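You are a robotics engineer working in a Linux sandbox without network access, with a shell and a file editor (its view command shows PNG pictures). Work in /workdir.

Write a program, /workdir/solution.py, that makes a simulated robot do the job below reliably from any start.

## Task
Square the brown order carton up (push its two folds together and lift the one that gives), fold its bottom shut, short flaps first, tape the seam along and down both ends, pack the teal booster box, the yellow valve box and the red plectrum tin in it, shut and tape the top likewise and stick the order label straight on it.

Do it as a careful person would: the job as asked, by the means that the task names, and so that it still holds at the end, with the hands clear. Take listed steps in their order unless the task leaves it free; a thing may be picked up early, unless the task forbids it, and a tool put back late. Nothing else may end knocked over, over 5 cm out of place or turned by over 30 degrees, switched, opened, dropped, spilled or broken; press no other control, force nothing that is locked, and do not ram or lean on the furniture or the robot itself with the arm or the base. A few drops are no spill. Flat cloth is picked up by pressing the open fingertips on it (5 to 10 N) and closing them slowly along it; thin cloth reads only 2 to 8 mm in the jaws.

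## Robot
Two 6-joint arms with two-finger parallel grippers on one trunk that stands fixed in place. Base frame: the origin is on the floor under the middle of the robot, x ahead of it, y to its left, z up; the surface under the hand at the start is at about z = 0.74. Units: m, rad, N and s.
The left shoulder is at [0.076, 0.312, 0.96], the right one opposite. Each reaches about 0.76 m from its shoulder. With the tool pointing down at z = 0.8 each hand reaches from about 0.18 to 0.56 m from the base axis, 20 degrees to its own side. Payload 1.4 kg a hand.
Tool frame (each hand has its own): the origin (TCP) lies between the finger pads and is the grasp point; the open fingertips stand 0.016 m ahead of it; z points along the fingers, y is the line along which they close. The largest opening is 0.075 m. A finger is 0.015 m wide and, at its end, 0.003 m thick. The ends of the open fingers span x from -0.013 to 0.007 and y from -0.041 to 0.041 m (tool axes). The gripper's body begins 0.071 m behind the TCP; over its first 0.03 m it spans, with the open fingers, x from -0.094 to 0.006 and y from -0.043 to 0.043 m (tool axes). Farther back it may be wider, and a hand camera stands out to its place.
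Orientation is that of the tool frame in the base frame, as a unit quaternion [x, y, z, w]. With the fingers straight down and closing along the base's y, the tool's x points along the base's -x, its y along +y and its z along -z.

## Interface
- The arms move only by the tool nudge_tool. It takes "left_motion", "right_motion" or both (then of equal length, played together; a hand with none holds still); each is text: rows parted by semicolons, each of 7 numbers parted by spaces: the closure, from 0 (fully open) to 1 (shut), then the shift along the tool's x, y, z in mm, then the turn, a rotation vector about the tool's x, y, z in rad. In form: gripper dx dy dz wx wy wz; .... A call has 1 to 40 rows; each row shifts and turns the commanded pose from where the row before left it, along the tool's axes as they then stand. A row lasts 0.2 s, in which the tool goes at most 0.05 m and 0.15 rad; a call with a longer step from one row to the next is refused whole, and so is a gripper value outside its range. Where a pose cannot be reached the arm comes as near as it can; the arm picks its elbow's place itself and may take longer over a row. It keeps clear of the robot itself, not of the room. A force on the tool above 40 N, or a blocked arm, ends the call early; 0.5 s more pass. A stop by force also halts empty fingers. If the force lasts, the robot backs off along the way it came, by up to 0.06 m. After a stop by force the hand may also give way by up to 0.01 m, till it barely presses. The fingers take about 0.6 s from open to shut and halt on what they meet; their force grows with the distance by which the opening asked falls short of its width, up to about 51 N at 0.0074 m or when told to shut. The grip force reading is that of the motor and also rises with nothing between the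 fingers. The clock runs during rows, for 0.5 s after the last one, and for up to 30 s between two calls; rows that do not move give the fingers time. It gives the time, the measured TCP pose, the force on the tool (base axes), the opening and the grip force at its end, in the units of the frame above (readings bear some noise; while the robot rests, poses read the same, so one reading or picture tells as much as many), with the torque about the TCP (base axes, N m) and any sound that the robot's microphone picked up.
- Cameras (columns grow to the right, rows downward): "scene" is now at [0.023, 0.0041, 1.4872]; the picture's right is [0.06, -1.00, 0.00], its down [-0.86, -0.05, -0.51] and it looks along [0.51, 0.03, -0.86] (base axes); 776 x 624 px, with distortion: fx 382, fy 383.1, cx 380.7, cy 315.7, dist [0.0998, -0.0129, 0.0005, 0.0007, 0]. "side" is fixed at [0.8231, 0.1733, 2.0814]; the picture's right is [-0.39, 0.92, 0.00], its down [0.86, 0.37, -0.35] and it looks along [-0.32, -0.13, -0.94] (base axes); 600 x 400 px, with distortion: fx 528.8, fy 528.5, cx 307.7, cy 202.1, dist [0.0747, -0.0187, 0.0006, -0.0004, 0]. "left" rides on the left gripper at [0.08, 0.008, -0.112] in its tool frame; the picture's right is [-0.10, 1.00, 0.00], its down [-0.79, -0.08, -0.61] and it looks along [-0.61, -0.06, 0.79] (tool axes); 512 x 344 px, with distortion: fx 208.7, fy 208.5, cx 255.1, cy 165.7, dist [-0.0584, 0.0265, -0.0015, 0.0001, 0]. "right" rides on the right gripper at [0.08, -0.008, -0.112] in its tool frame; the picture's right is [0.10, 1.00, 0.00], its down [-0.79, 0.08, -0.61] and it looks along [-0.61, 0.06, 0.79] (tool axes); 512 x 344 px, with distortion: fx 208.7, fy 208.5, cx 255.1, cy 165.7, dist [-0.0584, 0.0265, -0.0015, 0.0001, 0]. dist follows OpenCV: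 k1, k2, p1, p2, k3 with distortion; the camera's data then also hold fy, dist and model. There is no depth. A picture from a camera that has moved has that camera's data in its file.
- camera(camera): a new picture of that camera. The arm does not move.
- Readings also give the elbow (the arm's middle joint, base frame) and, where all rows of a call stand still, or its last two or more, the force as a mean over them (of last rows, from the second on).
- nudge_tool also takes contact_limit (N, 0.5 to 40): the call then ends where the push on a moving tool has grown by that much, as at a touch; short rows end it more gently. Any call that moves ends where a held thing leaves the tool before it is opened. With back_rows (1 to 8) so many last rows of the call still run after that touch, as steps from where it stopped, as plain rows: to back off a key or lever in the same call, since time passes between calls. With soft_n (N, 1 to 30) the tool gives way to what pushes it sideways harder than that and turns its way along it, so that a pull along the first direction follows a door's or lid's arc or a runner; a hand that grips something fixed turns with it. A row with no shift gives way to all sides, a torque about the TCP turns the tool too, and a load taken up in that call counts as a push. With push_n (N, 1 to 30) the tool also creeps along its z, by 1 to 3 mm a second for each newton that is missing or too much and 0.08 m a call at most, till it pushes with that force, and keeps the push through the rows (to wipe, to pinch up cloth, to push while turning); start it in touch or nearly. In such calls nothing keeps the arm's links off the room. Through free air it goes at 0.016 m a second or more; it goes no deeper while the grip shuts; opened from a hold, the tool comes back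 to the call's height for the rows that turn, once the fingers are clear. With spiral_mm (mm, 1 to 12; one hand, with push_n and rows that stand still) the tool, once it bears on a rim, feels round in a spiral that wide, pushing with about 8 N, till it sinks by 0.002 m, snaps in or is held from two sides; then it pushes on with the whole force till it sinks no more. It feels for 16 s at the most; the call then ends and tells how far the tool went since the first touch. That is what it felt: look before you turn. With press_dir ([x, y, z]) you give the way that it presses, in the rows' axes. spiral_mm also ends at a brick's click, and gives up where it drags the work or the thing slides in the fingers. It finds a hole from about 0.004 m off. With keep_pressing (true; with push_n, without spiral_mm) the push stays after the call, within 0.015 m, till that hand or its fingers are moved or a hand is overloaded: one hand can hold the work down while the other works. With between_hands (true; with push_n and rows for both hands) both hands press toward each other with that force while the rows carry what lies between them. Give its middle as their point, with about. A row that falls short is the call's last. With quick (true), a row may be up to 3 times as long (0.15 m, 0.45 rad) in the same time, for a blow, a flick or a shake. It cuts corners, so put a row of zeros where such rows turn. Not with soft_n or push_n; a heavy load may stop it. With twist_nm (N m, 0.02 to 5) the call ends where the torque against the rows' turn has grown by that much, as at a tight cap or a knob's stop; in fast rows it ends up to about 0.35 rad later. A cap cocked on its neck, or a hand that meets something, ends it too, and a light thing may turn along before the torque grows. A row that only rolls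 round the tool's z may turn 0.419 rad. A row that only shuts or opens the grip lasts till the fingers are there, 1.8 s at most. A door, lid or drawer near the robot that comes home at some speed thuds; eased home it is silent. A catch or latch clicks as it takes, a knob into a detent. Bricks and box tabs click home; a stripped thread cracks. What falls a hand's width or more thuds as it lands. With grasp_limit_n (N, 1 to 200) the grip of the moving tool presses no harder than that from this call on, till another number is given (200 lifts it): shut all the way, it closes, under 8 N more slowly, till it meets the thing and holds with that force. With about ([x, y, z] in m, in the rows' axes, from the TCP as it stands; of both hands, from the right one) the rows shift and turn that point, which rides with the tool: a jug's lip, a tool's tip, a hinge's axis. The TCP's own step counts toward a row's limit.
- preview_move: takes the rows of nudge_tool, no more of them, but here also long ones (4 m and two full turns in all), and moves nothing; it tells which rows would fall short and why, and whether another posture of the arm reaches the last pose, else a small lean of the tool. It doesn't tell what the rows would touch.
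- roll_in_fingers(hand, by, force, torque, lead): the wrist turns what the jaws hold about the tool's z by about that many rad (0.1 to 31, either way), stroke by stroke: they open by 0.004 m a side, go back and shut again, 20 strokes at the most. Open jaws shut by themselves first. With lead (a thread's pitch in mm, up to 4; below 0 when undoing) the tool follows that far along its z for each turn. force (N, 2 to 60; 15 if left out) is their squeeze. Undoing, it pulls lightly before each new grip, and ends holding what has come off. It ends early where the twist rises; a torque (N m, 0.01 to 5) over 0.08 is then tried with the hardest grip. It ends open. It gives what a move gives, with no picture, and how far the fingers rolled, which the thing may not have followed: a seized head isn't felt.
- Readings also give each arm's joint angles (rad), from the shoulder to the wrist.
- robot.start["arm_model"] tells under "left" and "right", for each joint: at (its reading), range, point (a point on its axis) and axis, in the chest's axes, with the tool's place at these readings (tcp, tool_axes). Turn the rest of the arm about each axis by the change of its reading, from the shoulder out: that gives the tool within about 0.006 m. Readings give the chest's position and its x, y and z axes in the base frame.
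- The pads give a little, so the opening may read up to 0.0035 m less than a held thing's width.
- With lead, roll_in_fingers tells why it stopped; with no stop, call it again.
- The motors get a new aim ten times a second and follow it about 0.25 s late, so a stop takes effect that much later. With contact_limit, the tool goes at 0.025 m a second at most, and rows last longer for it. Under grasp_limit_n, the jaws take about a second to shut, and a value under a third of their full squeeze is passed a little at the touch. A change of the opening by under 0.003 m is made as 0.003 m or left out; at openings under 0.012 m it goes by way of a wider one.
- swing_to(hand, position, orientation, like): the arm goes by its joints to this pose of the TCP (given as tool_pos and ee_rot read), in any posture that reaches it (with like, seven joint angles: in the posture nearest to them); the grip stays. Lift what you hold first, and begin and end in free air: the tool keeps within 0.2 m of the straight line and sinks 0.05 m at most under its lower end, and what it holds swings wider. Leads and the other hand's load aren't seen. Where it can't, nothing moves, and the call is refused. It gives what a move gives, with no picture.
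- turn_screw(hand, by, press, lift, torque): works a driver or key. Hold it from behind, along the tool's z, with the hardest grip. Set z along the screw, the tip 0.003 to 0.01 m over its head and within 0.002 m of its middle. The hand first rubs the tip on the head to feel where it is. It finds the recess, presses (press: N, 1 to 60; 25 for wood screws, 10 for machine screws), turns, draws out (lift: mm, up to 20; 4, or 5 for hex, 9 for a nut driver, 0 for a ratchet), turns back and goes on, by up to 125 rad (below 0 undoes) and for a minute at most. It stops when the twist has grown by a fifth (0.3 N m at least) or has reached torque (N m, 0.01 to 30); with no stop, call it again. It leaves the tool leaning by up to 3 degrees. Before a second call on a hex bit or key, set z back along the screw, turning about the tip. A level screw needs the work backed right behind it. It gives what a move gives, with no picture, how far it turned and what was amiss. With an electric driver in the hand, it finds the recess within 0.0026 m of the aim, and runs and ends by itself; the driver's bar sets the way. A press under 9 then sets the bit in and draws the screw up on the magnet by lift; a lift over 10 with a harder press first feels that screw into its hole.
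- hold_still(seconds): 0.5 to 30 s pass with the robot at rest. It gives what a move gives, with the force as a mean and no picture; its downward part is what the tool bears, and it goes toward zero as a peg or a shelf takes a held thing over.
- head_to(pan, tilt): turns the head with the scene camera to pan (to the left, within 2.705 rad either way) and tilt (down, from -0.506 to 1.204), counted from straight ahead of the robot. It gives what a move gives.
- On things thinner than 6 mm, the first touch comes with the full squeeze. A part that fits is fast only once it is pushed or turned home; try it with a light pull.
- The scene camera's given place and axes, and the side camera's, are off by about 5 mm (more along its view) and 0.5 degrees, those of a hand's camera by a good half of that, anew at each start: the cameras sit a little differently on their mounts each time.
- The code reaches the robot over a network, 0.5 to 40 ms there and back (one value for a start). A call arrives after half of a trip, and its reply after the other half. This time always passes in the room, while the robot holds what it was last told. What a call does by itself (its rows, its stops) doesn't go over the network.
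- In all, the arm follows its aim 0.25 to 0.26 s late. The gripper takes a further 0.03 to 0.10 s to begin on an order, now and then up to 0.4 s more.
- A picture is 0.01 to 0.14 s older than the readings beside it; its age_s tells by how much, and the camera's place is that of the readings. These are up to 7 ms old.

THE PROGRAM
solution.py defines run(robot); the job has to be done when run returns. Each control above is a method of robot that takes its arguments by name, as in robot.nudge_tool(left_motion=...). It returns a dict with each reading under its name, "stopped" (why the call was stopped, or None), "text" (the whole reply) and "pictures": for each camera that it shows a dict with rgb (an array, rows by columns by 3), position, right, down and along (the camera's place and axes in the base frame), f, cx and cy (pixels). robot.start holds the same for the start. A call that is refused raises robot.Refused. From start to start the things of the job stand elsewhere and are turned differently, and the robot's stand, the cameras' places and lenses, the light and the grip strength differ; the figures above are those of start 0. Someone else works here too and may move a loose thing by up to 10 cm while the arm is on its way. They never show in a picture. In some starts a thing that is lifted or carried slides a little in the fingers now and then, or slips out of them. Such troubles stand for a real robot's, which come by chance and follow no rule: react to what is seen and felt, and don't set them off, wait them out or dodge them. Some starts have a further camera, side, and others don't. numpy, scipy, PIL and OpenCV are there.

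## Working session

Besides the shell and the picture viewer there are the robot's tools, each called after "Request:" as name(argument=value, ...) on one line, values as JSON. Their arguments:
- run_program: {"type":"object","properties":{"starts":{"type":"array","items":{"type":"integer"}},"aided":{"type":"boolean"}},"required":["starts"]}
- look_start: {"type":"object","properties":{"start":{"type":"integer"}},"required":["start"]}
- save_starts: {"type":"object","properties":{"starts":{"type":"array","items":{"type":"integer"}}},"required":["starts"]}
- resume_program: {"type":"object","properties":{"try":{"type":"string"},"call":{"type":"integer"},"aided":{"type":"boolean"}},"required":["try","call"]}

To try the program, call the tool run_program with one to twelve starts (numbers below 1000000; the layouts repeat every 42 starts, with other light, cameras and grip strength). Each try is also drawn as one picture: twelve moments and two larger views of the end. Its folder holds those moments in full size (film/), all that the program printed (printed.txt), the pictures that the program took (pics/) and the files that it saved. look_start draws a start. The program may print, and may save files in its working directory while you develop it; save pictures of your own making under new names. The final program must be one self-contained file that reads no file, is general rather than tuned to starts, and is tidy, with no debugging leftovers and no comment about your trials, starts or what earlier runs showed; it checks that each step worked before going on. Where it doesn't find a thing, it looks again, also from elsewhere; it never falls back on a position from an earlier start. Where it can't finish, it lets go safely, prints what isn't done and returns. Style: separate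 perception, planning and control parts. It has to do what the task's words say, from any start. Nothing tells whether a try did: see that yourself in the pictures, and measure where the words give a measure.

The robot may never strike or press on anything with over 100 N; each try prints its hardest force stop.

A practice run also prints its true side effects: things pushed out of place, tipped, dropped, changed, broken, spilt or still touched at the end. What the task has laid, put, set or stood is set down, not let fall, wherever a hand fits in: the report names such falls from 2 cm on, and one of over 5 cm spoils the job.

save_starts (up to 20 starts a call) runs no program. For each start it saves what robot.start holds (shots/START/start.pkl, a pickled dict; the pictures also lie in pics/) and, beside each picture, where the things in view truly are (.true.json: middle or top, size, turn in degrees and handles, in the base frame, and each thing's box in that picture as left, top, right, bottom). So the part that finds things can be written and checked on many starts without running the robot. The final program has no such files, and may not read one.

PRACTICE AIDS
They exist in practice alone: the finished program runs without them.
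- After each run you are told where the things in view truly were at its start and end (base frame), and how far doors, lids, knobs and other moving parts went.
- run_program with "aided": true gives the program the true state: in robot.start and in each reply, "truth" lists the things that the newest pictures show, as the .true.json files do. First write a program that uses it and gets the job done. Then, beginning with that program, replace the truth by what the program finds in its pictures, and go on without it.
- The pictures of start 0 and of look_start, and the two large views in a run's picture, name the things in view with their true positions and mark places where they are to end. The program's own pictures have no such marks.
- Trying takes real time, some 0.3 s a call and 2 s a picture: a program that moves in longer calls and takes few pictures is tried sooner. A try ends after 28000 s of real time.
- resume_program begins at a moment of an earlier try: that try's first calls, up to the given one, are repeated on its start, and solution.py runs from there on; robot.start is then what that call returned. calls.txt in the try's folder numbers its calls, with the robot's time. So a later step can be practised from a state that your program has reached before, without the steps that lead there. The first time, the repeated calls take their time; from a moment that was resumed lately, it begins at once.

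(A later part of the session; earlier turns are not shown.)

```bash
cd /workdir; cat dev/moves.py
```

```text
# ======================================================================================
# Planning: how the hands are held
# ======================================================================================
def resting(hand):
    """Drawn back to the side, out of the head camera's view of the table."""
    out = heading(-40 * side(hand))
    return pose(shoulder(hand) + 0.22 * out + 0.06 * Z, pointing(out, 70))


SIGHTING = np.array([[0.2, 0.4, 1.7, 0.9, 1.3, 0.2], [0.3, 0.7, 1.7, 0.4, 0.6, 1.4], [0.6, 0.1, 2.4, -0.1, 1.7, 1.6],     # joint angles in
                     [0.9, 0.6, 1.1, 1.2, 1.8, 1.2], [1.0, 0.7, 1.6, 1.0, 2.5, -0.1], [0.5, 0.3, 1.8, 0.9, 1.2, -1.3]])   # which a hand sees the table


def leaning(towards, lean):
    """The tool pointing down with its tip swung this way, along which the jaws close."""
    return axes(sin(lean) * towards - cos(lean) * Z, x=np.cross(towards, Z))


def direction(C, local):
    return C[:3, :3] @ np.asarray(local, float)


class Drag:
    """Slides the carton over the table under two fingertips."""

    def __init__(self, start, end, spots):
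        self.start, self.end, self.spots = start, end, spots
        line = unit(direction(blend(start, end, 0.5), (spots['right'] - spots['left']) * (1, 1, 0)))
        self.R = {h: eased(h, [at(start, p), at(end, p) + 0.04 * Z, at(start, p) + 0.04 * Z], leaning(line, -20 * side(h)))
                  for h, p in spots.items()}

    def goals(self, done, press=0.0, pull=0.0, up=0.0):
        before, now, after = (blend(self.start, self.end, done + d) for d in (-0.01, 0, 0.01))
        ways = {h: at(after, p) - at(before, p) for h, p in self.spots.items()}
        longest = max(map(np.linalg.norm, ways.values()))
        return {h: touch(at(now, p) + up * Z, self.R[h], pull * ways[h] / longest - press * Z) for h, p in self.spots.items()}


class Squaring:
    """Raises the flat carton to a tube: the left tip stands against the left fold, the right hand takes the other.
    The carton only gives if the line of the push runs through both creases, so each fold is met by a fingertip's edge."""
    START = ((2, 8), (8, 13))                                       # degrees, N
    RAISE = ((50, 12), (65, 10), (80, 8))
    FLAT = 18                                                       # degrees, up to which it counts as flat
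    AWAY = 0.03                                                     # from the right fold, where the hand comes down
    STOP = NAIL - 0.003 * Y

    def __init__(self, C, force):
        self.C, self.along = C, C[:3, 0]
        self.give = ((8, force), (16, force - 3), (25, 15), (35, 13))
        self.left = eased('left', [self.left_fold() + up * Z for up in (0, 0.025)], leaning(self.along, 27))

    @staticmethod
    def opening(angle):
        return float(np.interp(angle, (35, 80), (JAWS, 0.05)))

    def pad(self, angle):
        return NAIL - self.opening(angle) / 2 * Y - np.interp(angle, (16, 50), (0, 0.004)) * Z

    def right(self, angle):
        lean = np.interp(angle, (2, 12, 35, 65), (20, 15, 16, 30))
        return eased('right', [self.corner(a) + 0.03 * Z for a in (0, angle)], leaning(self.along, -lean))

    def left_fold(self):
        return at(self.C, (-LENGTH / 2, 0, 0))

    def corner(self, angle):
        return at(self.C, (LENGTH / 2 + WIDTH * cos(angle), 0, BOARD + WIDTH * sin(angle)))

    def stop(self, push=0.0, press=0.0, back=0.0, up=0.0):
        return touch(self.left_fold() - back * self.along + up * Z, self.left, push * self.along - press * Z, self.STOP)

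    def beside(self, angle, back, up, press=0.0):
        return touch(self.corner(angle) + back * self.along + up * Z, self.right(angle), -press * Z, self.pad(angle))

    def push(self, angle, force, rise):
        line = unit(self.corner(angle) - self.left_fold() - BOARD * Z)
        return {'left': self.stop(force * line @ self.along, 4),
                'right': touch(self.corner(angle) + rise * Z, self.right(angle), -force * line, self.pad(angle))}

    def straddle(self, angle, press=0.0, torque=0.4):
        """The right hand astride the upper right corner, one tip on the top and one on the wall."""
        up, over = cos(angle) * self.along + sin(angle) * Z, cos(angle) * Z - sin(angle) * self.along
        pitch, outer = max(55, angle / 2), NAIL - self.opening(angle) / 2 * Y
        below = self.opening(angle) * cos(pitch) / sin(angle)
        place = self.corner(angle) - below * up - BOARD * over
        R = eased('right', place, leaning(self.along, pitch - 90), outer, margin=0.15)
        return Goal(pose(place - R @ outer, R), torque / (WIDTH - below / 2) * over - press * Z)


def standing_up(tube, end, done, lift, bend=25):
    """The right hand's pose while it tips the tube onto its far end, holding the upper flap at the near end."""
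    floor = blend(tube, end, done)
    R = floor[:3, :3] @ turn(X, -90 * done)
    middle = floor[:3, 3] + (np.abs(R[2]) @ (END, HEIGHT / 2 + FLAP, FLANK) + lift) * Z
    hinge, flap = np.array([0.01, -HEIGHT / 2, FLANK - BOARD / 2]), -turn(X, 15 * done - 25)[:, 1]
    grip = pose(hinge + 0.05 * flap, turn(X, 15 * done - bend) @ axes(cos(58) * Y - sin(58) * X, y=-Z))
    return pose(middle, R) @ grip


ENDS = {'left': -X, 'right': X}
FLANKS = {'left': Y, 'right': -Y}


def on_flap(C, level, out, angle, along, off=0.0):
    """A place on the outer face of the flap on this side, folded in by this angle, and that face's normal."""
    hinge = at(C, out * (END - BOARD / 2, FLANK - BOARD / 2, 0) + level * Z)
    out = direction(C, out)
    normal = sin(angle) * Z + cos(angle) * out
    return hinge + along * (cos(angle) * Z - sin(angle) * out) + (BOARD / 2 + off) * normal, normal


class ShortFlaps:
    """The carton slides at any push, so while one hand starts its flap the other stands against the opposite end."""

    def __init__(self, C, level):
        self.C, self.level = C, level

    def _press(self, hand, angle, force, off, along=None):
        along = along or np.interp(angle, (75, 125), (0.055, 0.045))
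        place, normal = on_flap(self.C, self.level, ENDS[hand], angle, along, off)
        R = pointing(-direction(self.C, ENDS[hand]), np.interp(angle, (0, 25, 60, 100, 140), (36, 43, 55, 62, 72)))
        return touch(place, eased(hand, place, R, margin=0.15), -force * normal)

    def one(self, hand, other_angle, angle, force=0.0, off=0.0):
        other, stop = other_hand(hand), 0.015 if other_angle < 25 else -0.017
        return {hand: self._press(hand, angle, force, off), other: self._press(other, 0, force * cos(angle), off, stop)}

    def both(self, angle, force=0.0, off=0.0):
        return {h: self._press(h, angle, force, off) for h in HANDS}

    def clear(self):
        return {h: goal.shifted(0.05 * Z) for h, goal in self.both(0, off=0.04).items()}


class LongFlap:
    """One hand folds the long flap on its side, the other stands against the opposite side, just above its hinge if
    the flap there is still upright. Each pushes along the line from its wrist to its tip, in which the arm is stiffest.
    The packed boxes keep the near short flap from being creased deeply, so it springs up and would jam the first long
    flap. Then the other hand stands astride the opposite long flap, and its inner finger holds the short one down."""
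    PUSHES = ((8, 5.5), (18, 6.5), (30, 7), (42, 7.5), (55, 8), (70, 8.5), (82, 9), (90, 11))     # degrees, N

    def __init__(self, C, level, hand, other_angle):
        self.C, self.level, self.hand, self.other = C, level, hand, other_hand(hand)
        self.stop = 0.015 if other_angle < 25 else -0.017
        self.astride = level == UPRIGHT and other_angle < 25
        self.openings = {hand: 0, self.other: 0.04 * self.astride}
        self.play = dict.fromkeys(HANDS, 0.0)

    @property
    def inward(self):
        return {h: -direction(self.C, out) for h, out in FLANKS.items()}

    def _straddle(self, force, off, up=0.0):
        inward, along = self.inward[self.other], self.C[:3, 0]
        place = at(self.C, (FLANK + min(off, 0.016) - self.play[self.other]) * FLANKS[self.other] + (-0.052, 0, self.level - 0.006 + up))
        R = axes(sin(13) * along + sin(4) * inward - Z, x=-along)
        return touch(place, eased(self.other, place, R, axis=R[:, 1]), force * inward - 1.5 * Z * (not up), NAIL - side(self.other) * 0.02 * Y)

    def _press(self, hand, angle, along, force, off):
        if self.astride and hand == self.other:
            return self._straddle(force, off)
        place = on_flap(self.C, self.level, FLANKS[hand], angle, along, off)[0] + self.play[hand] * self.inward[hand]
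        place -= 0.025 * self.astride * self.C[:3, 0]
        normal, facing = (on_flap(self.C, self.level, FLANKS[hand], a, 0)[1] for a in (0.92 * angle, np.clip(angle - 10, 15, 65)))
        R = axes(sin(13) * self.C[:3, 0] - cos(13) * facing, x=-self.C[:3, 0])
        return touch(place, eased(hand, place, R, margin=0.15, axis=R[:, 1]), -force * normal)

    def clear(self):
        goals = {h: self._press(h, 0, 0.08, 0, 0.055) for h in HANDS}
        return {**goals, self.other: self._straddle(0, 0.016, 0.115)} if self.astride else goals

    def walls(self, force=0.0, off=0.0):
        return {h: self._press(h, 0, -0.02, force, off) for h in HANDS}

    def goals(self, angle, force=0.0, off=0.0, shift=0.0):
        flap = self._press(self.hand, angle, np.interp(angle, (0, 30, 90), (0.054, 0.058, 0.052)), force, off)
        return {self.hand: flap.shifted(shift * self.inward[self.hand]),
                self.other: self._press(self.other, 0, self.stop, force * cos(0.92 * angle), off)}


def flap_pinch(C, level):
    """The left hand's grip on the long flap nearest to the right hand."""
    return pose(on_flap(C, level, -Y, 0, 0.052, -BOARD / 2)[0], pointing(C[:3, 0], 45 if level == BOTTOM_UP else 60))


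class Lane:
    """The tape's way over the carton: s runs along the seam towards the robot, z up from the carton's top."""
    WALL, TOP = END + ROLLER_RADIUS, ROLLER_RADIUS                   # of the roller's middle
    FLEX = 0.0011                                                    # m / N that the roller yields unread

    def __init__(self, C, level):
        self.travel, self.across = -C[:3, 0], -C[:3, 1]
        self.top, self.tail, self.grip = at(C, (level + BOARD / 2) * Z), TAILS[level], TAPING
        self.ahead = self.higher = self.drift = 0.0                  # of the reading, from the roller itself

    def place(self, s, z, aside=0.0):
        return self.top + s * self.travel + aside * self.across + z * Z

    def gun(self, s, z, lean, forward=0.0, up=0.0, aside=0.0):
        """The roller at this place, the gun standing on it and leaning towards the robot."""
        R = axes(self.across, x=-sin(lean) * self.travel - cos(lean) * Z)
        place = self.place(s + self.ahead, z + self.higher, aside - self.drift)
        return Goal(pose(place - R @ ROLLER, R) @ self.grip, forward * self.travel + up * Z, at(inv(self.grip), ROLLER))

    def roller(self, tool):
        """Its s, its z, and how far it is to the side."""
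        place = at(tool @ inv(self.grip), ROLLER) - self.top
        return place @ self.travel - self.ahead, place[2] - self.higher, place @ self.across

    def over_both_flaps(self, z, press=0.0, aside=0.0):
        return touch(self.place(0.05, z, aside), pointing(-self.travel, 60), -press * Z)

    def beside_the_tape(self, z, press=0.0):
        R = eased('left', self.place(0, 0, -0.062), pointing(turn(Z, 40) @ self.across, 48), axis=Z)
        return touch(self.place(0, z, -0.062), R, -press * Z)


class Flip:
    """Turns the carton end over end: it is lifted between two fingertips near its lower far end, and swings round."""
    RISE = ((-0.025, 0.082), (-0.005, 0.13), (0.01, 0.16), (0.005, 0.19))      # towards the robot, up
    SINK = ((0.005, 0.172), (0.02, 0.155), (0.04, 0.13), (0.06, 0.105))

    def __init__(self, C):
        self.C, self.R = C, {}
        self.inward = {h: -direction(C, out) for h, out in FLANKS.items()}
        self.play = dict.fromkeys(HANDS, 0.0)
        for hand, inward in self.inward.items():
            places = [self.place(hand, s, z, off) for s, z in self.RISE + self.SINK for off in (0, 0.02)]
            options = [axes(cos(pitch) * turn(Z, -side(hand) * swivel) @ inward - sin(pitch) * Z, x=-C[:3, 0] - 0.4 * Z)
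                       for swivel in range(-15, 31, 3) for pitch in range(9, 25, 3)]
            self.R[hand] = min(options, key=lambda R: np.degrees(np.arccos(R[:, 2] @ inward)) + 150 * max(0, 0.2 - reach(hand, places, R)))

    def place(self, hand, s, z, off):
        return at(self.C, (FLANK + off - self.play[hand]) * FLANKS[hand] + (-s, 0, z))

    def clasp(self, s, z, force=0.0, off=0.0):
        return {h: touch(self.place(h, s, z, off), self.R[h], force * (0.1 * Z + self.inward[h])) for h in HANDS}

    def walls(self, force=0.0, off=0.0):
        return self.clasp(*self.RISE[0], force, off)

    def clear(self, s):
        places = {h: self.place(h, s, 0.2, 0.05) for h in HANDS}
        return {h: touch(p, eased(h, p, self.R[h], margin=0.15, axis=Z)) for h, p in places.items()}


def tilted(along, tilt, lean):
    """The tool pointing down with its x along this line, its tip swung that way by tilt and to the left by lean."""
    return turn(along, lean) @ pointing(along, 90 - tilt)


HAND_BALLS = np.array([[x, y, -0.085, 0.026] for x in (-0.07, -0.02) for y in (-0.022, 0.022)]       # middle, radius
                      + [[-0.028, 0, -0.04, 0.026], [-0.008, 0, -0.005, 0.012], [-0.044, 0, -0.125, 0.033],
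                         [-0.044, 0, -0.166, 0.04], [0.08, 0, -0.112, 0.02], [0.035, 0, -0.125, 0.012]])


def gap_to_carton(balls, C, height):
    """From a hand whose balls have their middles at these places."""
    beyond = np.abs(at(inv(C), balls) - height / 2 * Z) - (END, FLANK, height / 2)
    return (np.linalg.norm(np.maximum(beyond, 0), axis=-1) + np.minimum(beyond.max(axis=-1), 0) - HAND_BALLS[:, 3]).min(axis=-1)


def moving_cost(room, C, spot):
    gaps = [room.gap(blend(C, spot, f), (-END, -FLANK), (END, FLANK)) for f in (0.5, 1)]
    front, (distance, angle) = at(spot, corners((-END, -FLANK, 0), (END, FLANK, 0)))[:, 0].min(), apart(C, spot)
    return lack(*gaps, front + 0.04 - room.edge, wanted=0.02) + 0.6 * (distance > 0) + (distance / 0.12) ** 2 + (angle / 60) ** 2


class Packing:
    """The left hand takes an item across its width and sets it on the carton's floor. The hand is nearly as long as
    the carton, so an item that goes to an end is held off its middle. A manner tells which way along the item the
    hand faces as it picks, its tilt and its lean."""
    PLACES = {'teal booster box': (0.026, 1, 0),                     # the grip along the item, its row, the least tilt
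              'yellow valve box': (0.037, -1, 0),
              'red plectrum tin': (-0.022, -1, 25)}

    def __init__(self, name, item, C, manner=(1, 0, 0)):
        self.item, self.C, self.manner, self.size = item, C, manner, ITEMS[name]
        self.off_middle, self.row, least = self.PLACES[name]
        self.tilt = next((deg for deg in range(least, 45, 2) if solve('left', self._tool(1, 1, 0.05, deg))[1] > 0.06), 45)

    def picking(self, way, tilt, lean):
        along, height = way * self.item[:3, 0], self.size[2] / 2 + 0.016 - min(0.022, self.size[2] - 0.005)
        return pose(self.item[:3, 3] + self.off_middle * along + height * Z, tilted(along, tilt, lean))

    @property
    def pick(self):
        return self.picking(*self.manner)

    @property
    def held(self):
        way, tilt, _ = self.manner
        return inv(self.picking(way, tilt, 0)) @ pose(self.item[:3, 3], axes(Z, x=way * self.item[:3, 0]))

    def _tool(self, ahead, aside, z, tilt):
        """Once it is all the way ahead, the hand's camera is clear of the near flap."""
        s = min(0.04, 0.08 * cos(tilt) + 0.112 * sin(tilt) - 0.083) - 0.005 * (1 - ahead) * np.sign(tilt - 10)
        lateral = aside * self.row * (WIDTH / 2 - self.size[1] / 2 - 0.016)
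        return pose(at(self.C, (s, lateral, z)), tilted(self.C[:3, 0], tilt, 12 * aside * self.row))

    def _holding(self, ahead, aside, z):
        """With the item's lowest corner at this height."""
        for tilt in range(self.tilt, 60):
            T = self._tool(ahead, aside, z, self.tilt)
            T = pose(T[:3, 3], self._tool(ahead, aside, z, tilt)[:3, :3])
            T = shifted(T, (T[2, 3] - at(T @ self.held, corners(-self.size / 2, self.size / 2))[:, 2].min()) * Z)
            if solve('left', T)[1] > 0.05:
                break
        return T

    def way_in(self):
        return [self._holding(*stage) for stage in ((0, 0, UPRIGHT + FLAP + 0.025), (0, 0, 0.14), (0, 0.3, 0.09), (1, 1, 0.06), (1, 1, FLOOR))]

    def raised(self, height):
        """Above the tray."""
        place = self.pick[:3, 3] * (1, 1, 0) + height * Z
        return pose(place, eased('left', place, self.pick[:3, :3], ZERO))


def plan_packing(room, name, item, C, movable=True):
    """How to take the item, and where the carton has to stand to be out of that hand's way and within its reach."""
    manners = np.array(list(itertools.product((1, -1), range(-21, 46, 3), range(-21, 22, 3))))
    picks = list(itertools.starmap(Packing(name, item, C).picking, manners))
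    balls = np.array([at(T, HAND_BALLS[:, :3]) for T in picks])
    margins = np.array([min(solve('left', shifted(T, up * Z))[1] for up in (0, 0.06)) for T in picks])
    awkward = (5 * lack(margins, wanted=0.1) + lack((room.gap_to_fence(balls) - HAND_BALLS[:, 3]).min(axis=1), wanted=0.01)
               + abs(manners[:, 2]) / 10)
    spots = [flat_pose(x, y, deg) for x in np.arange(0.34, 0.49, 0.02) for y in np.arange(-0.13, 0.08, 0.01) for deg in range(-50, 1, 10)]
    best, least = None, np.inf
    for price, spot in sorted(((moving_cost(room, C, spot), spot) for spot in [C] + spots * movable), key=lambda pair: pair[0]):
        if price >= least:
            break
        plan = Packing(name, item, spot)
        costs = (price + awkward + ((plan.tilt - Packing.PLACES[name][2]) / 6) ** 2 + ((manners[:, 1] - plan.tilt) / 12) ** 2
                 + 3 * lack(gap_to_carton(balls, spot, UPRIGHT + FLAP)))
        if costs.min() < least:
            best, least, plan.manner = plan, costs.min(), tuple(manners[costs.argmin()])
    say('packing', best.C[:2, 3], yaw_of(best.C), best.tilt, best.manner, least)
    return best


class Labelling:
    """The right hand pinches the end of the label that stands out from its feeder, peels it upward and lays it on the
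    carton far end first. The left hand presses it on."""
    BITE, FREE = 0.01, 0.102                                         # of the label in the jaws, and ahead of them
    PEEL = ((0.002, 0.015, 30), (0.008, 0.035, 40), (0.018, 0.06, 45), (0.03, 0.09, 45), (0.03, 0.13, 35))
    MIDDLE = np.array([0.0, -0.028, UPRIGHT + BOARD / 2])

    def __init__(self, label, C, roll, swivel):
        self.label, self.C, self.roll, self.swivel = label, C, roll, swivel

    def _grip(self, frame, place, pitch):
        R = turn(Y, pitch - 27) @ turn(Z, self.swivel) @ axes(cos(27) * X - sin(27) * Z, x=self.roll * Y)
        return touch(at(frame, place), frame[:3, :3] @ R).T

    def pinch(self, ahead=0.0, up=0.0, pitch=27):
        return self._grip(self.label, (self.BITE - LABEL[0] / 2 + ahead, 0, up), pitch)

    def way_to_pinch(self):
        T = self.pinch()
        return [shifted(T, up * Z - back * T[:3, 2]) for back, up in ((0.05, 0.07), (0.04, 0), (0, 0))]

    def lay(self, slope, up=0.0, back=0.0):
        far_end = self.MIDDLE + LABEL[0] / 2 * X
        return self._grip(self.C, far_end + self.FREE * (sin(slope) * Z - cos(slope) * X) + (-back, 0, up), 30)

    def press(self, along, force=0.0, up=0.0, across=0.0):
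        R = eased('left', at(self.C, self.MIDDLE + [[-0.05, 0, 0], [0.05, 0, 0.05]]), pointing(direction(self.C, heading(-70)), 38), axis=Z)
        return touch(at(self.C, self.MIDDLE + (along, across, up)), R, -force * Z)

    def cost(self):
        way = self.way_to_pinch()
        margin = min(solve('right', T)[1] for T in way + [self.pinch(*self.PEEL[3]), self.lay(42, 0.02), self.lay(4, back=0.04)])
        gap = min(gap_to_carton(at(T, HAND_BALLS[:, :3]), self.C, UPRIGHT + BOARD) for T in way)
        return 3 * lack(margin, wanted=0.15) + 3 * lack(gap) + (self.swivel / 15) ** 2


def plan_labelling(room, label, C):
    """How to take the label, and where the carton has to stand to be out of that hand's way and within its reach."""
    spots = [flat_pose(x, y, deg) for x in np.arange(0.34, 0.5, 0.02) for y in np.arange(-0.12, 0.13, 0.02) for deg in range(-40, 31, 10)]
    best, least = None, np.inf
    for price, spot in sorted(((moving_cost(room, C, spot), spot) for spot in [C] + spots), key=lambda pair: pair[0]):
        if price >= least:
            break
        for roll, swivel in itertools.product((1, -1), (0, -12, 12, -24, 24)):
            plan = Labelling(label, spot, roll, swivel)
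            total = price + plan.cost() if price + (swivel / 15) ** 2 < least else np.inf
            if total < least:
                best, least = plan, total
    return best
```

```bash
cd /workdir; sed -n 218,265p dev/steps.py; cat dev/core.py
```

```text
    def turn_carton(self, target, *within):
        """By the flap, with the left hand. What a small move is seen to miss is allowed for in the next."""
        arms, lift, aim = self.arms, 0.003 * Z * (self.level == BOTTOM_UP), target
        self.look_at_carton()
        for _ in range(3):
            if near(self.carton, target, *within):
                return
            small = near(self.carton, target, 0.04, 15)
            way = [flap_pinch(blend(self.carton, aim, done), self.level) for done in np.linspace(0, 1, 8)]
            arms.opening['left'] = 0.05
            self.approach_carton(left=shifted(way[0], 0.08 * Z))
            arms.move(left=way[0], step=0.015)
            arms.jaws(left=0, rest=2)
            check(arms.width('left') > PINCHED, 'the hand missed the flap')
            arms.move(left=[shifted(T, lift) for T in way], step=0.02, spin=0.08)
            arms.strive(left=way[-1], rounds=2)
            peek('turned')
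            arms.relax()
            arms.jaws(left=0.05)
            arms.shift(left=0.08 * Z)
            self.withdraw('left')
            self.look_at_carton(target)
            if small and near(self.carton, target, 0.04, 15):
                aim = target @ inv(self.carton) @ aim
        check(near(self.carton, target, 0.04, 12), 'the carton could not be brought to its place')

    def slide_carton(self, target, *within):
        """Between two fingertips on its long walls."""
        arms = self.arms
        self.look_at_carton()
        for _ in range(3):
            if near(self.carton, target, *within):
                return
            plan = LongFlap(self.carton, self.level, 'right', 90)
            arms.opening.update(plan.openings)
            self.approach_carton(**plan.clear())
            self.feel_walls(plan)
            for done in np.linspace(0, 1, 2 + steps_between(self.carton, target, 0.02, 0.1))[1:]:
                plan.C = blend(self.carton, target, done)
                arms.both([plan.walls(4)], step=0.008)
            arms.both([plan.walls(off=0.02), plan.clear()], step=0.015)
            self.withdraw()
            self.look_at_carton(target)
        check(near(self.carton, target, 0.04, 12), 'the carton could not be brought to its place')

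    # ---------------------------------------------------------------- shutting an end
    def fold_short_flaps(self):
        arms = self.arms
import collections
import contextlib
import functools
import itertools
import re

import cv2
import numpy as np
from scipy.spatial.distance import cdist
from scipy.spatial.transform import Rotation


class Failed(Exception):
    """A step did not work."""


def check(condition, trouble):
    if not condition:
        raise Failed(trouble)


# ======================================================================================
# Geometry
# ======================================================================================
X, Y, Z = np.eye(3)
ZERO = np.zeros(3)
HANDS = ('left', 'right')
TABLE = 0.74


def sin(deg):
    return np.sin(np.radians(deg))


def cos(deg):
    return np.cos(np.radians(deg))


def unit(v):
    return np.asarray(v, float) / np.linalg.norm(v)


def heading(deg):
    return np.array([cos(deg), sin(deg), 0.0])


def bearing(v):
    return float(np.degrees(np.arctan2(v[1], v[0])))


def wrap(deg, period=360):
    return (deg + period / 2) % period - period / 2


def turn(axis, deg):
    return Rotation.from_rotvec(unit(axis) * np.radians(deg)).as_matrix()


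def rotvec(R):
    return Rotation.from_matrix(R).as_rotvec()


def axes(z, x=None, y=None):
    """The rotation with this z axis whose x (or y) axis lies nearest to the given one."""
    z = unit(z)
    x = np.cross(y, z) if x is None else np.asarray(x, float)
    x = unit(x - z * (x @ z))
    return np.column_stack([x, np.cross(z, x), z])


def pose(p, R=np.eye(3)):
    T = np.eye(4)
    T[:3, :3], T[:3, 3] = R, p
    return T


def flat_pose(x, y, deg, z=TABLE):
    return pose([x, y, z], turn(Z, deg))


def yaw_of(T):
    return bearing(T[:3, 0])


def inv(T):
    return pose(-T[:3, :3].T @ T[:3, 3], T[:3, :3].T)


def at(T, p):
    return np.asarray(p, float) @ T[:3, :3].T + T[:3, 3]


def shifted(T, d):
    return pose(T[:3, 3] + d, T[:3, :3])


def blend(A, B, f):
    spin = Rotation.from_rotvec(f * rotvec(A[:3, :3].T @ B[:3, :3])).as_matrix()
    return pose(A[:3, 3] + f * (B[:3, 3] - A[:3, 3]), A[:3, :3] @ spin)


def apart(A, B):
    """Distance and angle (degrees) between two poses."""
    return np.linalg.norm(A[:3, 3] - B[:3, 3]), np.degrees(np.linalg.norm(rotvec(A[:3, :3].T @ B[:3, :3])))


def near(A, B, distance, angle):
    return bool(np.all(np.array(apart(A, B)) < (distance, angle)))


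def corners(low, high):
    return np.array([[x, y, z] for x in (low[0], high[0]) for y in (low[1], high[1]) for z in (low[2], high[2])])


def steps_between(A, B, step, spin):
    distance, angle = apart(A, B)
    return max(1, int(np.ceil(max(distance / step, np.radians(angle) / spin))))


# ======================================================================================
# The robot's arms
# ======================================================================================
LOW = np.array([-2.583, -1.536, 0.40, -1.536, 0.035, -2.059])
HIGH = np.array([3.019, 2.059, 3.054, 1.536, 3.107, 2.059])
UPPER_ARM, FOREARM, ELBOW_CRANK = 0.264, 0.25224, 0.24018
STIFFNESS = np.array([80.0, 80.0, 80.0, 10.0, 10.0, 10.0])         # N m / rad
JOINT_LAG = np.array([0.0055, 0.015, 0.0145, 0.015, 0.0145, 0.012])  # rad lost to friction
JOINT_SAG = np.array([0.0, 0.002, 0.003, 0.0, 0.0, 0.0])
JOINT_DOUBT = np.array([0.6, 1.2, 1.2, 0.15, 0.15, 0.12])           # N m of friction
JAWS = 0.075
PINCHED = 0.001                                                    # the jaws read more than this on card
NO_LOAD = (0.0, ZERO)
NAIL = np.array([-0.003, 0.0, 0.016])                              # middle of the fingertips, tool frame


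def side(hand):
    return 1 if hand == 'right' else -1


def other_hand(hand):
    return HANDS[hand == 'left']


def shoulder(hand):
    return np.array([0.06, -0.3 * side(hand), 0.9601])


def solve(hand, T):
    """Joint angles for a tool pose, and by how much they stay within the limits."""
    s, x, z = side(hand), T[:3, 0], T[:3, 2]
    rel = T[:3, 3] - 0.1663 * z - 0.044 * x - shoulder(hand)
    azimuth = np.arctan2(rel[1], rel[0])
    out, across = heading(np.degrees(azimuth)), heading(np.degrees(azimuth) + 90)
    yaw, pitch = np.arcsin(np.clip(z @ across, -1, 1)), np.arctan2(-z[2], z @ out)
    x0 = np.cross(across, out * np.cos(pitch) - Z * np.sin(pitch))
    roll = np.arctan2(x @ np.cross(z, x0), x @ x0)
    r, up = np.hypot(rel[0], rel[1]) - 0.02 - 0.074 * np.cos(pitch), rel[2] + 0.074 * np.sin(pitch)
    a, b, span = UPPER_ARM, FOREARM, np.hypot(r, up)
    d = np.clip(span, 0.02, a + b - 1e-6)
    q2 = np.arctan2(r, up) - np.arccos(np.clip((a * a + d * d - b * b) / (2 * a * d), -1, 1))
    q3 = np.pi - np.arccos(np.clip((a * a + b * b - d * d) / (2 * a * b), -1, 1)) + ELBOW_CRANK
    q = np.array([s * azimuth, q2, q3, pitch - q2 - q3 + np.pi / 2, np.pi / 2 - s * yaw, s * roll])
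    return q, min((q - LOW).min(), (HIGH - q).min(), (a + b - span - 0.005) * 8)


def chain(hand, q):
    """The tool pose, a point on each joint's axis, and those axes."""
    s = side(hand)
    out, across = heading(np.degrees(s * q[0])), heading(np.degrees(s * q[0]) + 90)

    def pitched(angle):
        return out * np.cos(angle) - Z * np.sin(angle)

    base = shoulder(hand)
    second = base + 0.02 * out
    elbow = second + UPPER_ARM * pitched(q[1] - np.pi / 2)
    fourth = elbow + FOREARM * pitched(q[1] + q[2] - np.pi / 2 - ELBOW_CRANK)
    d = pitched(q[1] + q[2] + q[3] - np.pi / 2)
    wrist, yaw = fourth + 0.074 * d, -s * (q[4] - np.pi / 2)
    z, x0 = d * np.cos(yaw) + across * np.sin(yaw), np.cross(across, d)
    x = x0 * np.cos(s * q[5]) + np.cross(z, x0) * np.sin(s * q[5])
    tool = pose(wrist + 0.1663 * z + 0.044 * x, np.column_stack([x, np.cross(z, x), z]))
    return tool, np.array([base, second, elbow, fourth, wrist, wrist]), np.array([s * Z, across, across, across, s * x0, s * z])


def forward(hand, q):
    return chain(hand, q)[0]


def jacobian(hand, q, point=ZERO):
    """Of a point given in the tool frame."""
    tool, points, joint_axes = chain(hand, q)
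    return np.vstack([np.cross(joint_axes, at(tool, point) - points).T, joint_axes.T])


def nearest_posture(hand, T):
    """The joint angles for a pose. Beyond their limits the tool tilts, so that the fingertips still get to their place."""
    q, margin = solve(hand, T)
    low, high = LOW + 0.04, HIGH - 0.04
    for _ in range(3 * (margin < 0.04)):
        q = np.clip(q, low, high)
        J = jacobian(hand, q, NAIL)[:3] * ((q > low) & (q < high))
        q = q + J.T @ np.linalg.solve(J @ J.T + 1e-4 * np.eye(3), at(T, NAIL) - at(forward(hand, q), NAIL))
    return np.clip(q, low, high)


def pointing(towards, pitch):
    """The tool pointing this way over the table and so many degrees downward, with its camera underneath."""
    return axes(cos(pitch) * towards - sin(pitch) * Z, x=-sin(pitch) * towards - cos(pitch) * Z)


def reach(hand, places, R, point=NAIL):
    """The least margin to the joint limits with a point of the tool at these places."""
    return min(solve(hand, pose(p - R @ point, R))[1] for p in np.atleast_2d(places))


def eased(hand, places, R, point=NAIL, margin=0.08, axis=None):
    """The orientation, turned as little as the arm needs to reach all these places: forward or back, or about an axis."""
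    if axis is None:
        axis = np.cross(np.mean(np.atleast_2d(places), axis=0) - shoulder(hand), Z)
    options = [turn(axis, deg) @ R for deg in sorted(range(-46, 47, 2), key=abs)]
    for option in options:
        if reach(hand, places, option, point) >= margin:
            return option
    return max(options, key=lambda option: reach(hand, places, option, point))


class Misreading:
    """How an arm's readings are off: by an angle in each joint, and by a shift. In the arm's usual posture the two
    nearly cancel at the TCP. The numbers are the six angles in degrees, and what is left there."""
    USUAL = np.array([0.0, 0.45, 1.8, 0.9, 1.57, 0.0])
    DOUBT = (0.7, 0.5, 0.7, 2.5, 1.8, 2.5, 0.005, 0.004, 0.004)

    def __init__(self, hand, numbers=np.zeros(9)):
        self.hand, self.angles = hand, np.radians(numbers[:6])
        self.shift = numbers[6:9] - jacobian(hand, self.USUAL)[:3] @ self.angles

    def _bent(self, T, angles):
        q = solve(self.hand, T)[0]
        return forward(self.hand, q + angles) @ inv(forward(self.hand, q)) @ T

    def true(self, reading):
        return shifted(self._bent(reading, self.angles), self.shift)

    def reading(self, T):
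        return self._bent(shifted(T, -self.shift), -self.angles)


class Goal:
    """A tool pose, with the force that the tool is to put on its work at a point of the tool."""

    def __init__(self, T, force=ZERO, point=NAIL, torque=ZERO):
        self.T = T
        self.wrench = np.concatenate([force, np.cross(T[:3, :3] @ point, force) + torque])

    @classmethod
    def of(cls, goal):
        return goal if isinstance(goal, cls) else cls(goal)

    def towards(self, other, f):
        wrench = self.wrench + f * (other.wrench - self.wrench)
        return Goal(blend(self.T, other.T, f), wrench[:3], ZERO, wrench[3:])

    def shifted(self, d):
        return Goal(shifted(self.T, d), self.wrench[:3], ZERO, self.wrench[3:])


def touch(place, R, force=ZERO, point=NAIL):
    """The goal that brings a point of the tool to a place."""
    return Goal(pose(place - R @ point, R), force, point)


class Arms:
    """Drives both arms. The joints are springs with friction, so the command leads each goal by the deflection that its
    force, the load in the hand and the friction will cause. Goals are true poses; aims are as the robot reads them."""

    def __init__(self, robot):
        self.robot, self.state = robot, robot.start
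        self.misreading = {h: Misreading(h) for h in HANDS}
        self.aim, self.goal, self.slack, self.trim = {}, {}, {}, {}
        self.opening = {h: JAWS for h in HANDS}
        self.load = dict.fromkeys(HANDS, NO_LOAD)
        self.sounds = []
        for hand in HANDS:
            self._take_over(hand)

    def _take_over(self, hand):
        self.aim[hand], self.goal[hand] = self.reading(hand), Goal(self.pose(hand))
        self.slack[hand], self.trim[hand] = np.zeros(6), np.zeros(6)

    def correct(self, hand, misreading):
        self.misreading[hand] = misreading
        self.goal[hand] = Goal(self.pose(hand))

    def reading(self, hand):
        return pose(self.state[hand + '_tool_pos'], Rotation.from_quat(self.state[hand + '_ee_rot']).as_matrix())

    def joints(self, hand):
        return solve(hand, self.reading(hand))[0]

    def pose(self, hand):
        return self.misreading[hand].true(self.reading(hand))

    def _posture(self, hand, goal):
        return nearest_posture(hand, self.misreading[hand].reading(goal.T))

    def tip(self, hand, point=NAIL):
        return at(self.pose(hand), point)

    def width(self, hand):
        return self.state[hand + '_width']

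    def _lead(self, hand, q, wrench):
        """The command that holds the joints at these angles."""
        weight, centre = self.load[hand]
        torque = jacobian(hand, q).T @ wrench + jacobian(hand, q, centre)[2] * weight
        q = q + torque / STIFFNESS + JOINT_LAG * self.slack[hand] - JOINT_SAG + self.trim[hand]
        return forward(hand, np.clip(q, LOW + 0.02, HIGH - 0.02))

    def _command(self, hand, goal):
        q, before = self._posture(hand, goal), self._posture(hand, self.goal[hand])
        self.goal[hand] = goal
        self.slack[hand] = np.clip(self.slack[hand] + (q - before) / 0.004, -1, 1)
        return self._lead(hand, q, goal.wrench)

    def _rows(self, ways):
        def row(hand, D):
            return ' '.join('%.5f' % v for v in (1 - self.opening[hand] / JAWS, *D[:3, 3] * 1000, *rotvec(D[:3, :3])))

        return {h + '_motion': ';'.join(row(h, inv(A) @ B) for A, B in zip(way, way[1:41])) for h, way in ways.items()}

    def _halt_where_short(self, ways):
        """The robot would silently change a command that it cannot follow, so a hand stops just before such a row."""
        halted = set()
        for _ in ways:
            found = re.findall(r'(left|right) hand would fall short: row (\d+)', self.robot.preview_move(**self._rows(ways))['text'])
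            short = [(int(row), hand) for hand, row in found if hand in ways and hand not in halted]
            if not short:
                break
            row, hand = min(short)
            ways[hand][row:] = [ways[hand][row - 1]] * len(ways[hand][row:])
            halted.add(hand)
        return bool(halted)

    def _play(self, paths, **options):
        """Sends goals, one a row. False if some were out of reach."""
        ways, halted = {h: [self.aim[h]] for h in paths}, False
        for goals in zip(*paths.values()):
            aims = {h: self._command(h, g) for h, g in zip(paths, goals)}
            n = max(steps_between(way[-1], aims[h], 0.048, 0.145) for h, way in ways.items())
            for h, way in ways.items():
                way += [blend(way[-1], aims[h], (i + 1) / n) for i in range(n)]
        while any(len(way) > 1 for way in ways.values()):
            halted |= self._halt_where_short(ways)
            self.state = self.robot.nudge_tool(**self._rows(ways), **options)
            self.sounds += re.findall(r'rip|snap|thud', ''.join(re.findall(r'heard:.*', self.state['text'])))
            if self.state['stopped']:
                for h in HANDS:
                    self._take_over(h)
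                raise Failed(self.state['stopped'])
            ways = {h: way[min(40, len(way) - 1):] for h, way in ways.items()}
            self.aim.update({h: way[0] for h, way in ways.items()})
        return not halted

    def move(self, step=0.03, spin=0.12, rest=0, **ways):
        """Straight lines through each hand's goals; both hands reach their n-th goal together."""
        given = {h: ways.pop(h) for h in HANDS if h in ways}
        given = {h: [Goal.of(g) for g in (w if isinstance(w, list) else [w])] for h, w in given.items()}
        paths = {h: [self.goal[h]] for h in given}
        for k in range(max(map(len, given.values()))):
            legs = {h: (paths[h][-1], w[min(k, len(w) - 1)]) for h, w in given.items()}
            n = max(max(steps_between(a.T, b.T, step, spin), int(np.ceil(np.linalg.norm((a.wrench - b.wrench)[:3]) / 3)))
                    for a, b in legs.values())
            for h, (a, b) in legs.items():
                paths[h] += [a.towards(b, (i + 1) / n) for i in range(n)]
        return self._play({h: p[1:] + p[-1:] * rest for h, p in paths.items()}, **ways)

    def both(self, stages, **options):
        return self.move(**{h: [stage[h] for stage in stages] for h in HANDS}, **options)

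    def swing(self, step=0.045, **goals):
        """Through free air, joint by joint."""
        ends = {h: (nearest_posture(h, self.goal[h].T), nearest_posture(h, Goal.of(g).T)) for h, g in goals.items()}
        n = 1 + int(max(np.abs(b - a).max() for a, b in ends.values()) / 0.09)
        ways = {h: [forward(h, a + (b - a) * i / n) for i in range(1, n)] + [goals[h]] for h, (a, b) in ends.items()}
        if self.move(step=step, spin=0.14, rest=1, **ways):
            return True
        for hand, goal in goals.items():
            if not near(self.pose(hand), Goal.of(goal).T, 0.025, 10):
                self._swing_by_robot(hand, Goal.of(goal).T)
        return all(near(self.pose(h), Goal.of(g).T, 0.025, 10) for h, g in goals.items())

    def _swing_by_robot(self, hand, T):
        """Lets the robot find the way where it would not follow the rows."""
        end = self.misreading[hand].reading(T)
        try:
            self.state = self.robot.swing_to(hand=hand, position=list(end[:3, 3]),
                                             orientation=list(Rotation.from_matrix(end[:3, :3]).as_quat()))
        except self.robot.Refused:
            return
        self._take_over(hand)
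        if not self.state['stopped']:
            self.find_aim(hand)
            self.move(rest=1, **{hand: T})

    def find_aim(self, hand):
        """In free air the command can be told from where the joints stand."""
        self.aim[hand] = self._lead(hand, self.joints(hand), np.zeros(6))

    def shift(self, step=0.03, **offsets):
        """Moves on from the last goals, without their forces."""
        return self.move(step=step, **{h: shifted(self.goal[h].T, d) for h, d in offsets.items()})

    def jaws(self, rest=1, grasp_limit_n=None, **openings):
        self.opening.update(openings)
        options = {'grasp_limit_n': grasp_limit_n} if grasp_limit_n else {}
        return self._play({h: [self.goal[h]] * rest for h in openings}, **options)

    def wait(self, seconds):
        self.state = self.robot.hold_still(seconds=seconds)

    def insist(self, hand, gain=0.8, most=(0.06, 0.06, 0.06, 0.2, 0.2, 0.1)):
        """Adds what the joints still lack to the commands that follow."""
        lack = self._posture(hand, self.goal[hand]) - self.joints(hand)
        self.trim[hand] = np.clip(self.trim[hand] + gain * lack, -np.array(most), most)

    def strive(self, within=0.004, rounds=3, step=0.012, **goals):
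        """Goes to the goals against something that yields, pushing harder for as long as a tip falls short."""
        self.move(step=step, rest=1, **goals)
        for _ in range(rounds):
            short = max(np.linalg.norm(self.miss(h)) for h in goals)
            for hand in goals:
                self.insist(hand)
            if short < within:
                return True
            self.move(rest=1, **goals)
        return False

    def relax(self):
        self.trim = {h: np.zeros(6) for h in HANDS}

    def miss(self, hand, point=NAIL):
        """Where the point is, from where it should be."""
        return self.tip(hand, point) - at(self.goal[hand].T, point)

    def force(self, hand, point=NAIL):
        """What the hand puts on its work at that point, judged by how far the joints lag."""
        q = self.joints(hand)
        weight, centre = self.load[hand]
        lag = solve(hand, self.aim[hand])[0] - q - 0.7 * JOINT_LAG * self.slack[hand] + JOINT_SAG
        torque = STIFFNESS * lag - jacobian(hand, q, centre)[2] * weight
        return np.linalg.lstsq(jacobian(hand, q, point)[:3].T / JOINT_DOUBT[:, None], torque / JOINT_DOUBT, rcond=None)[0]
```

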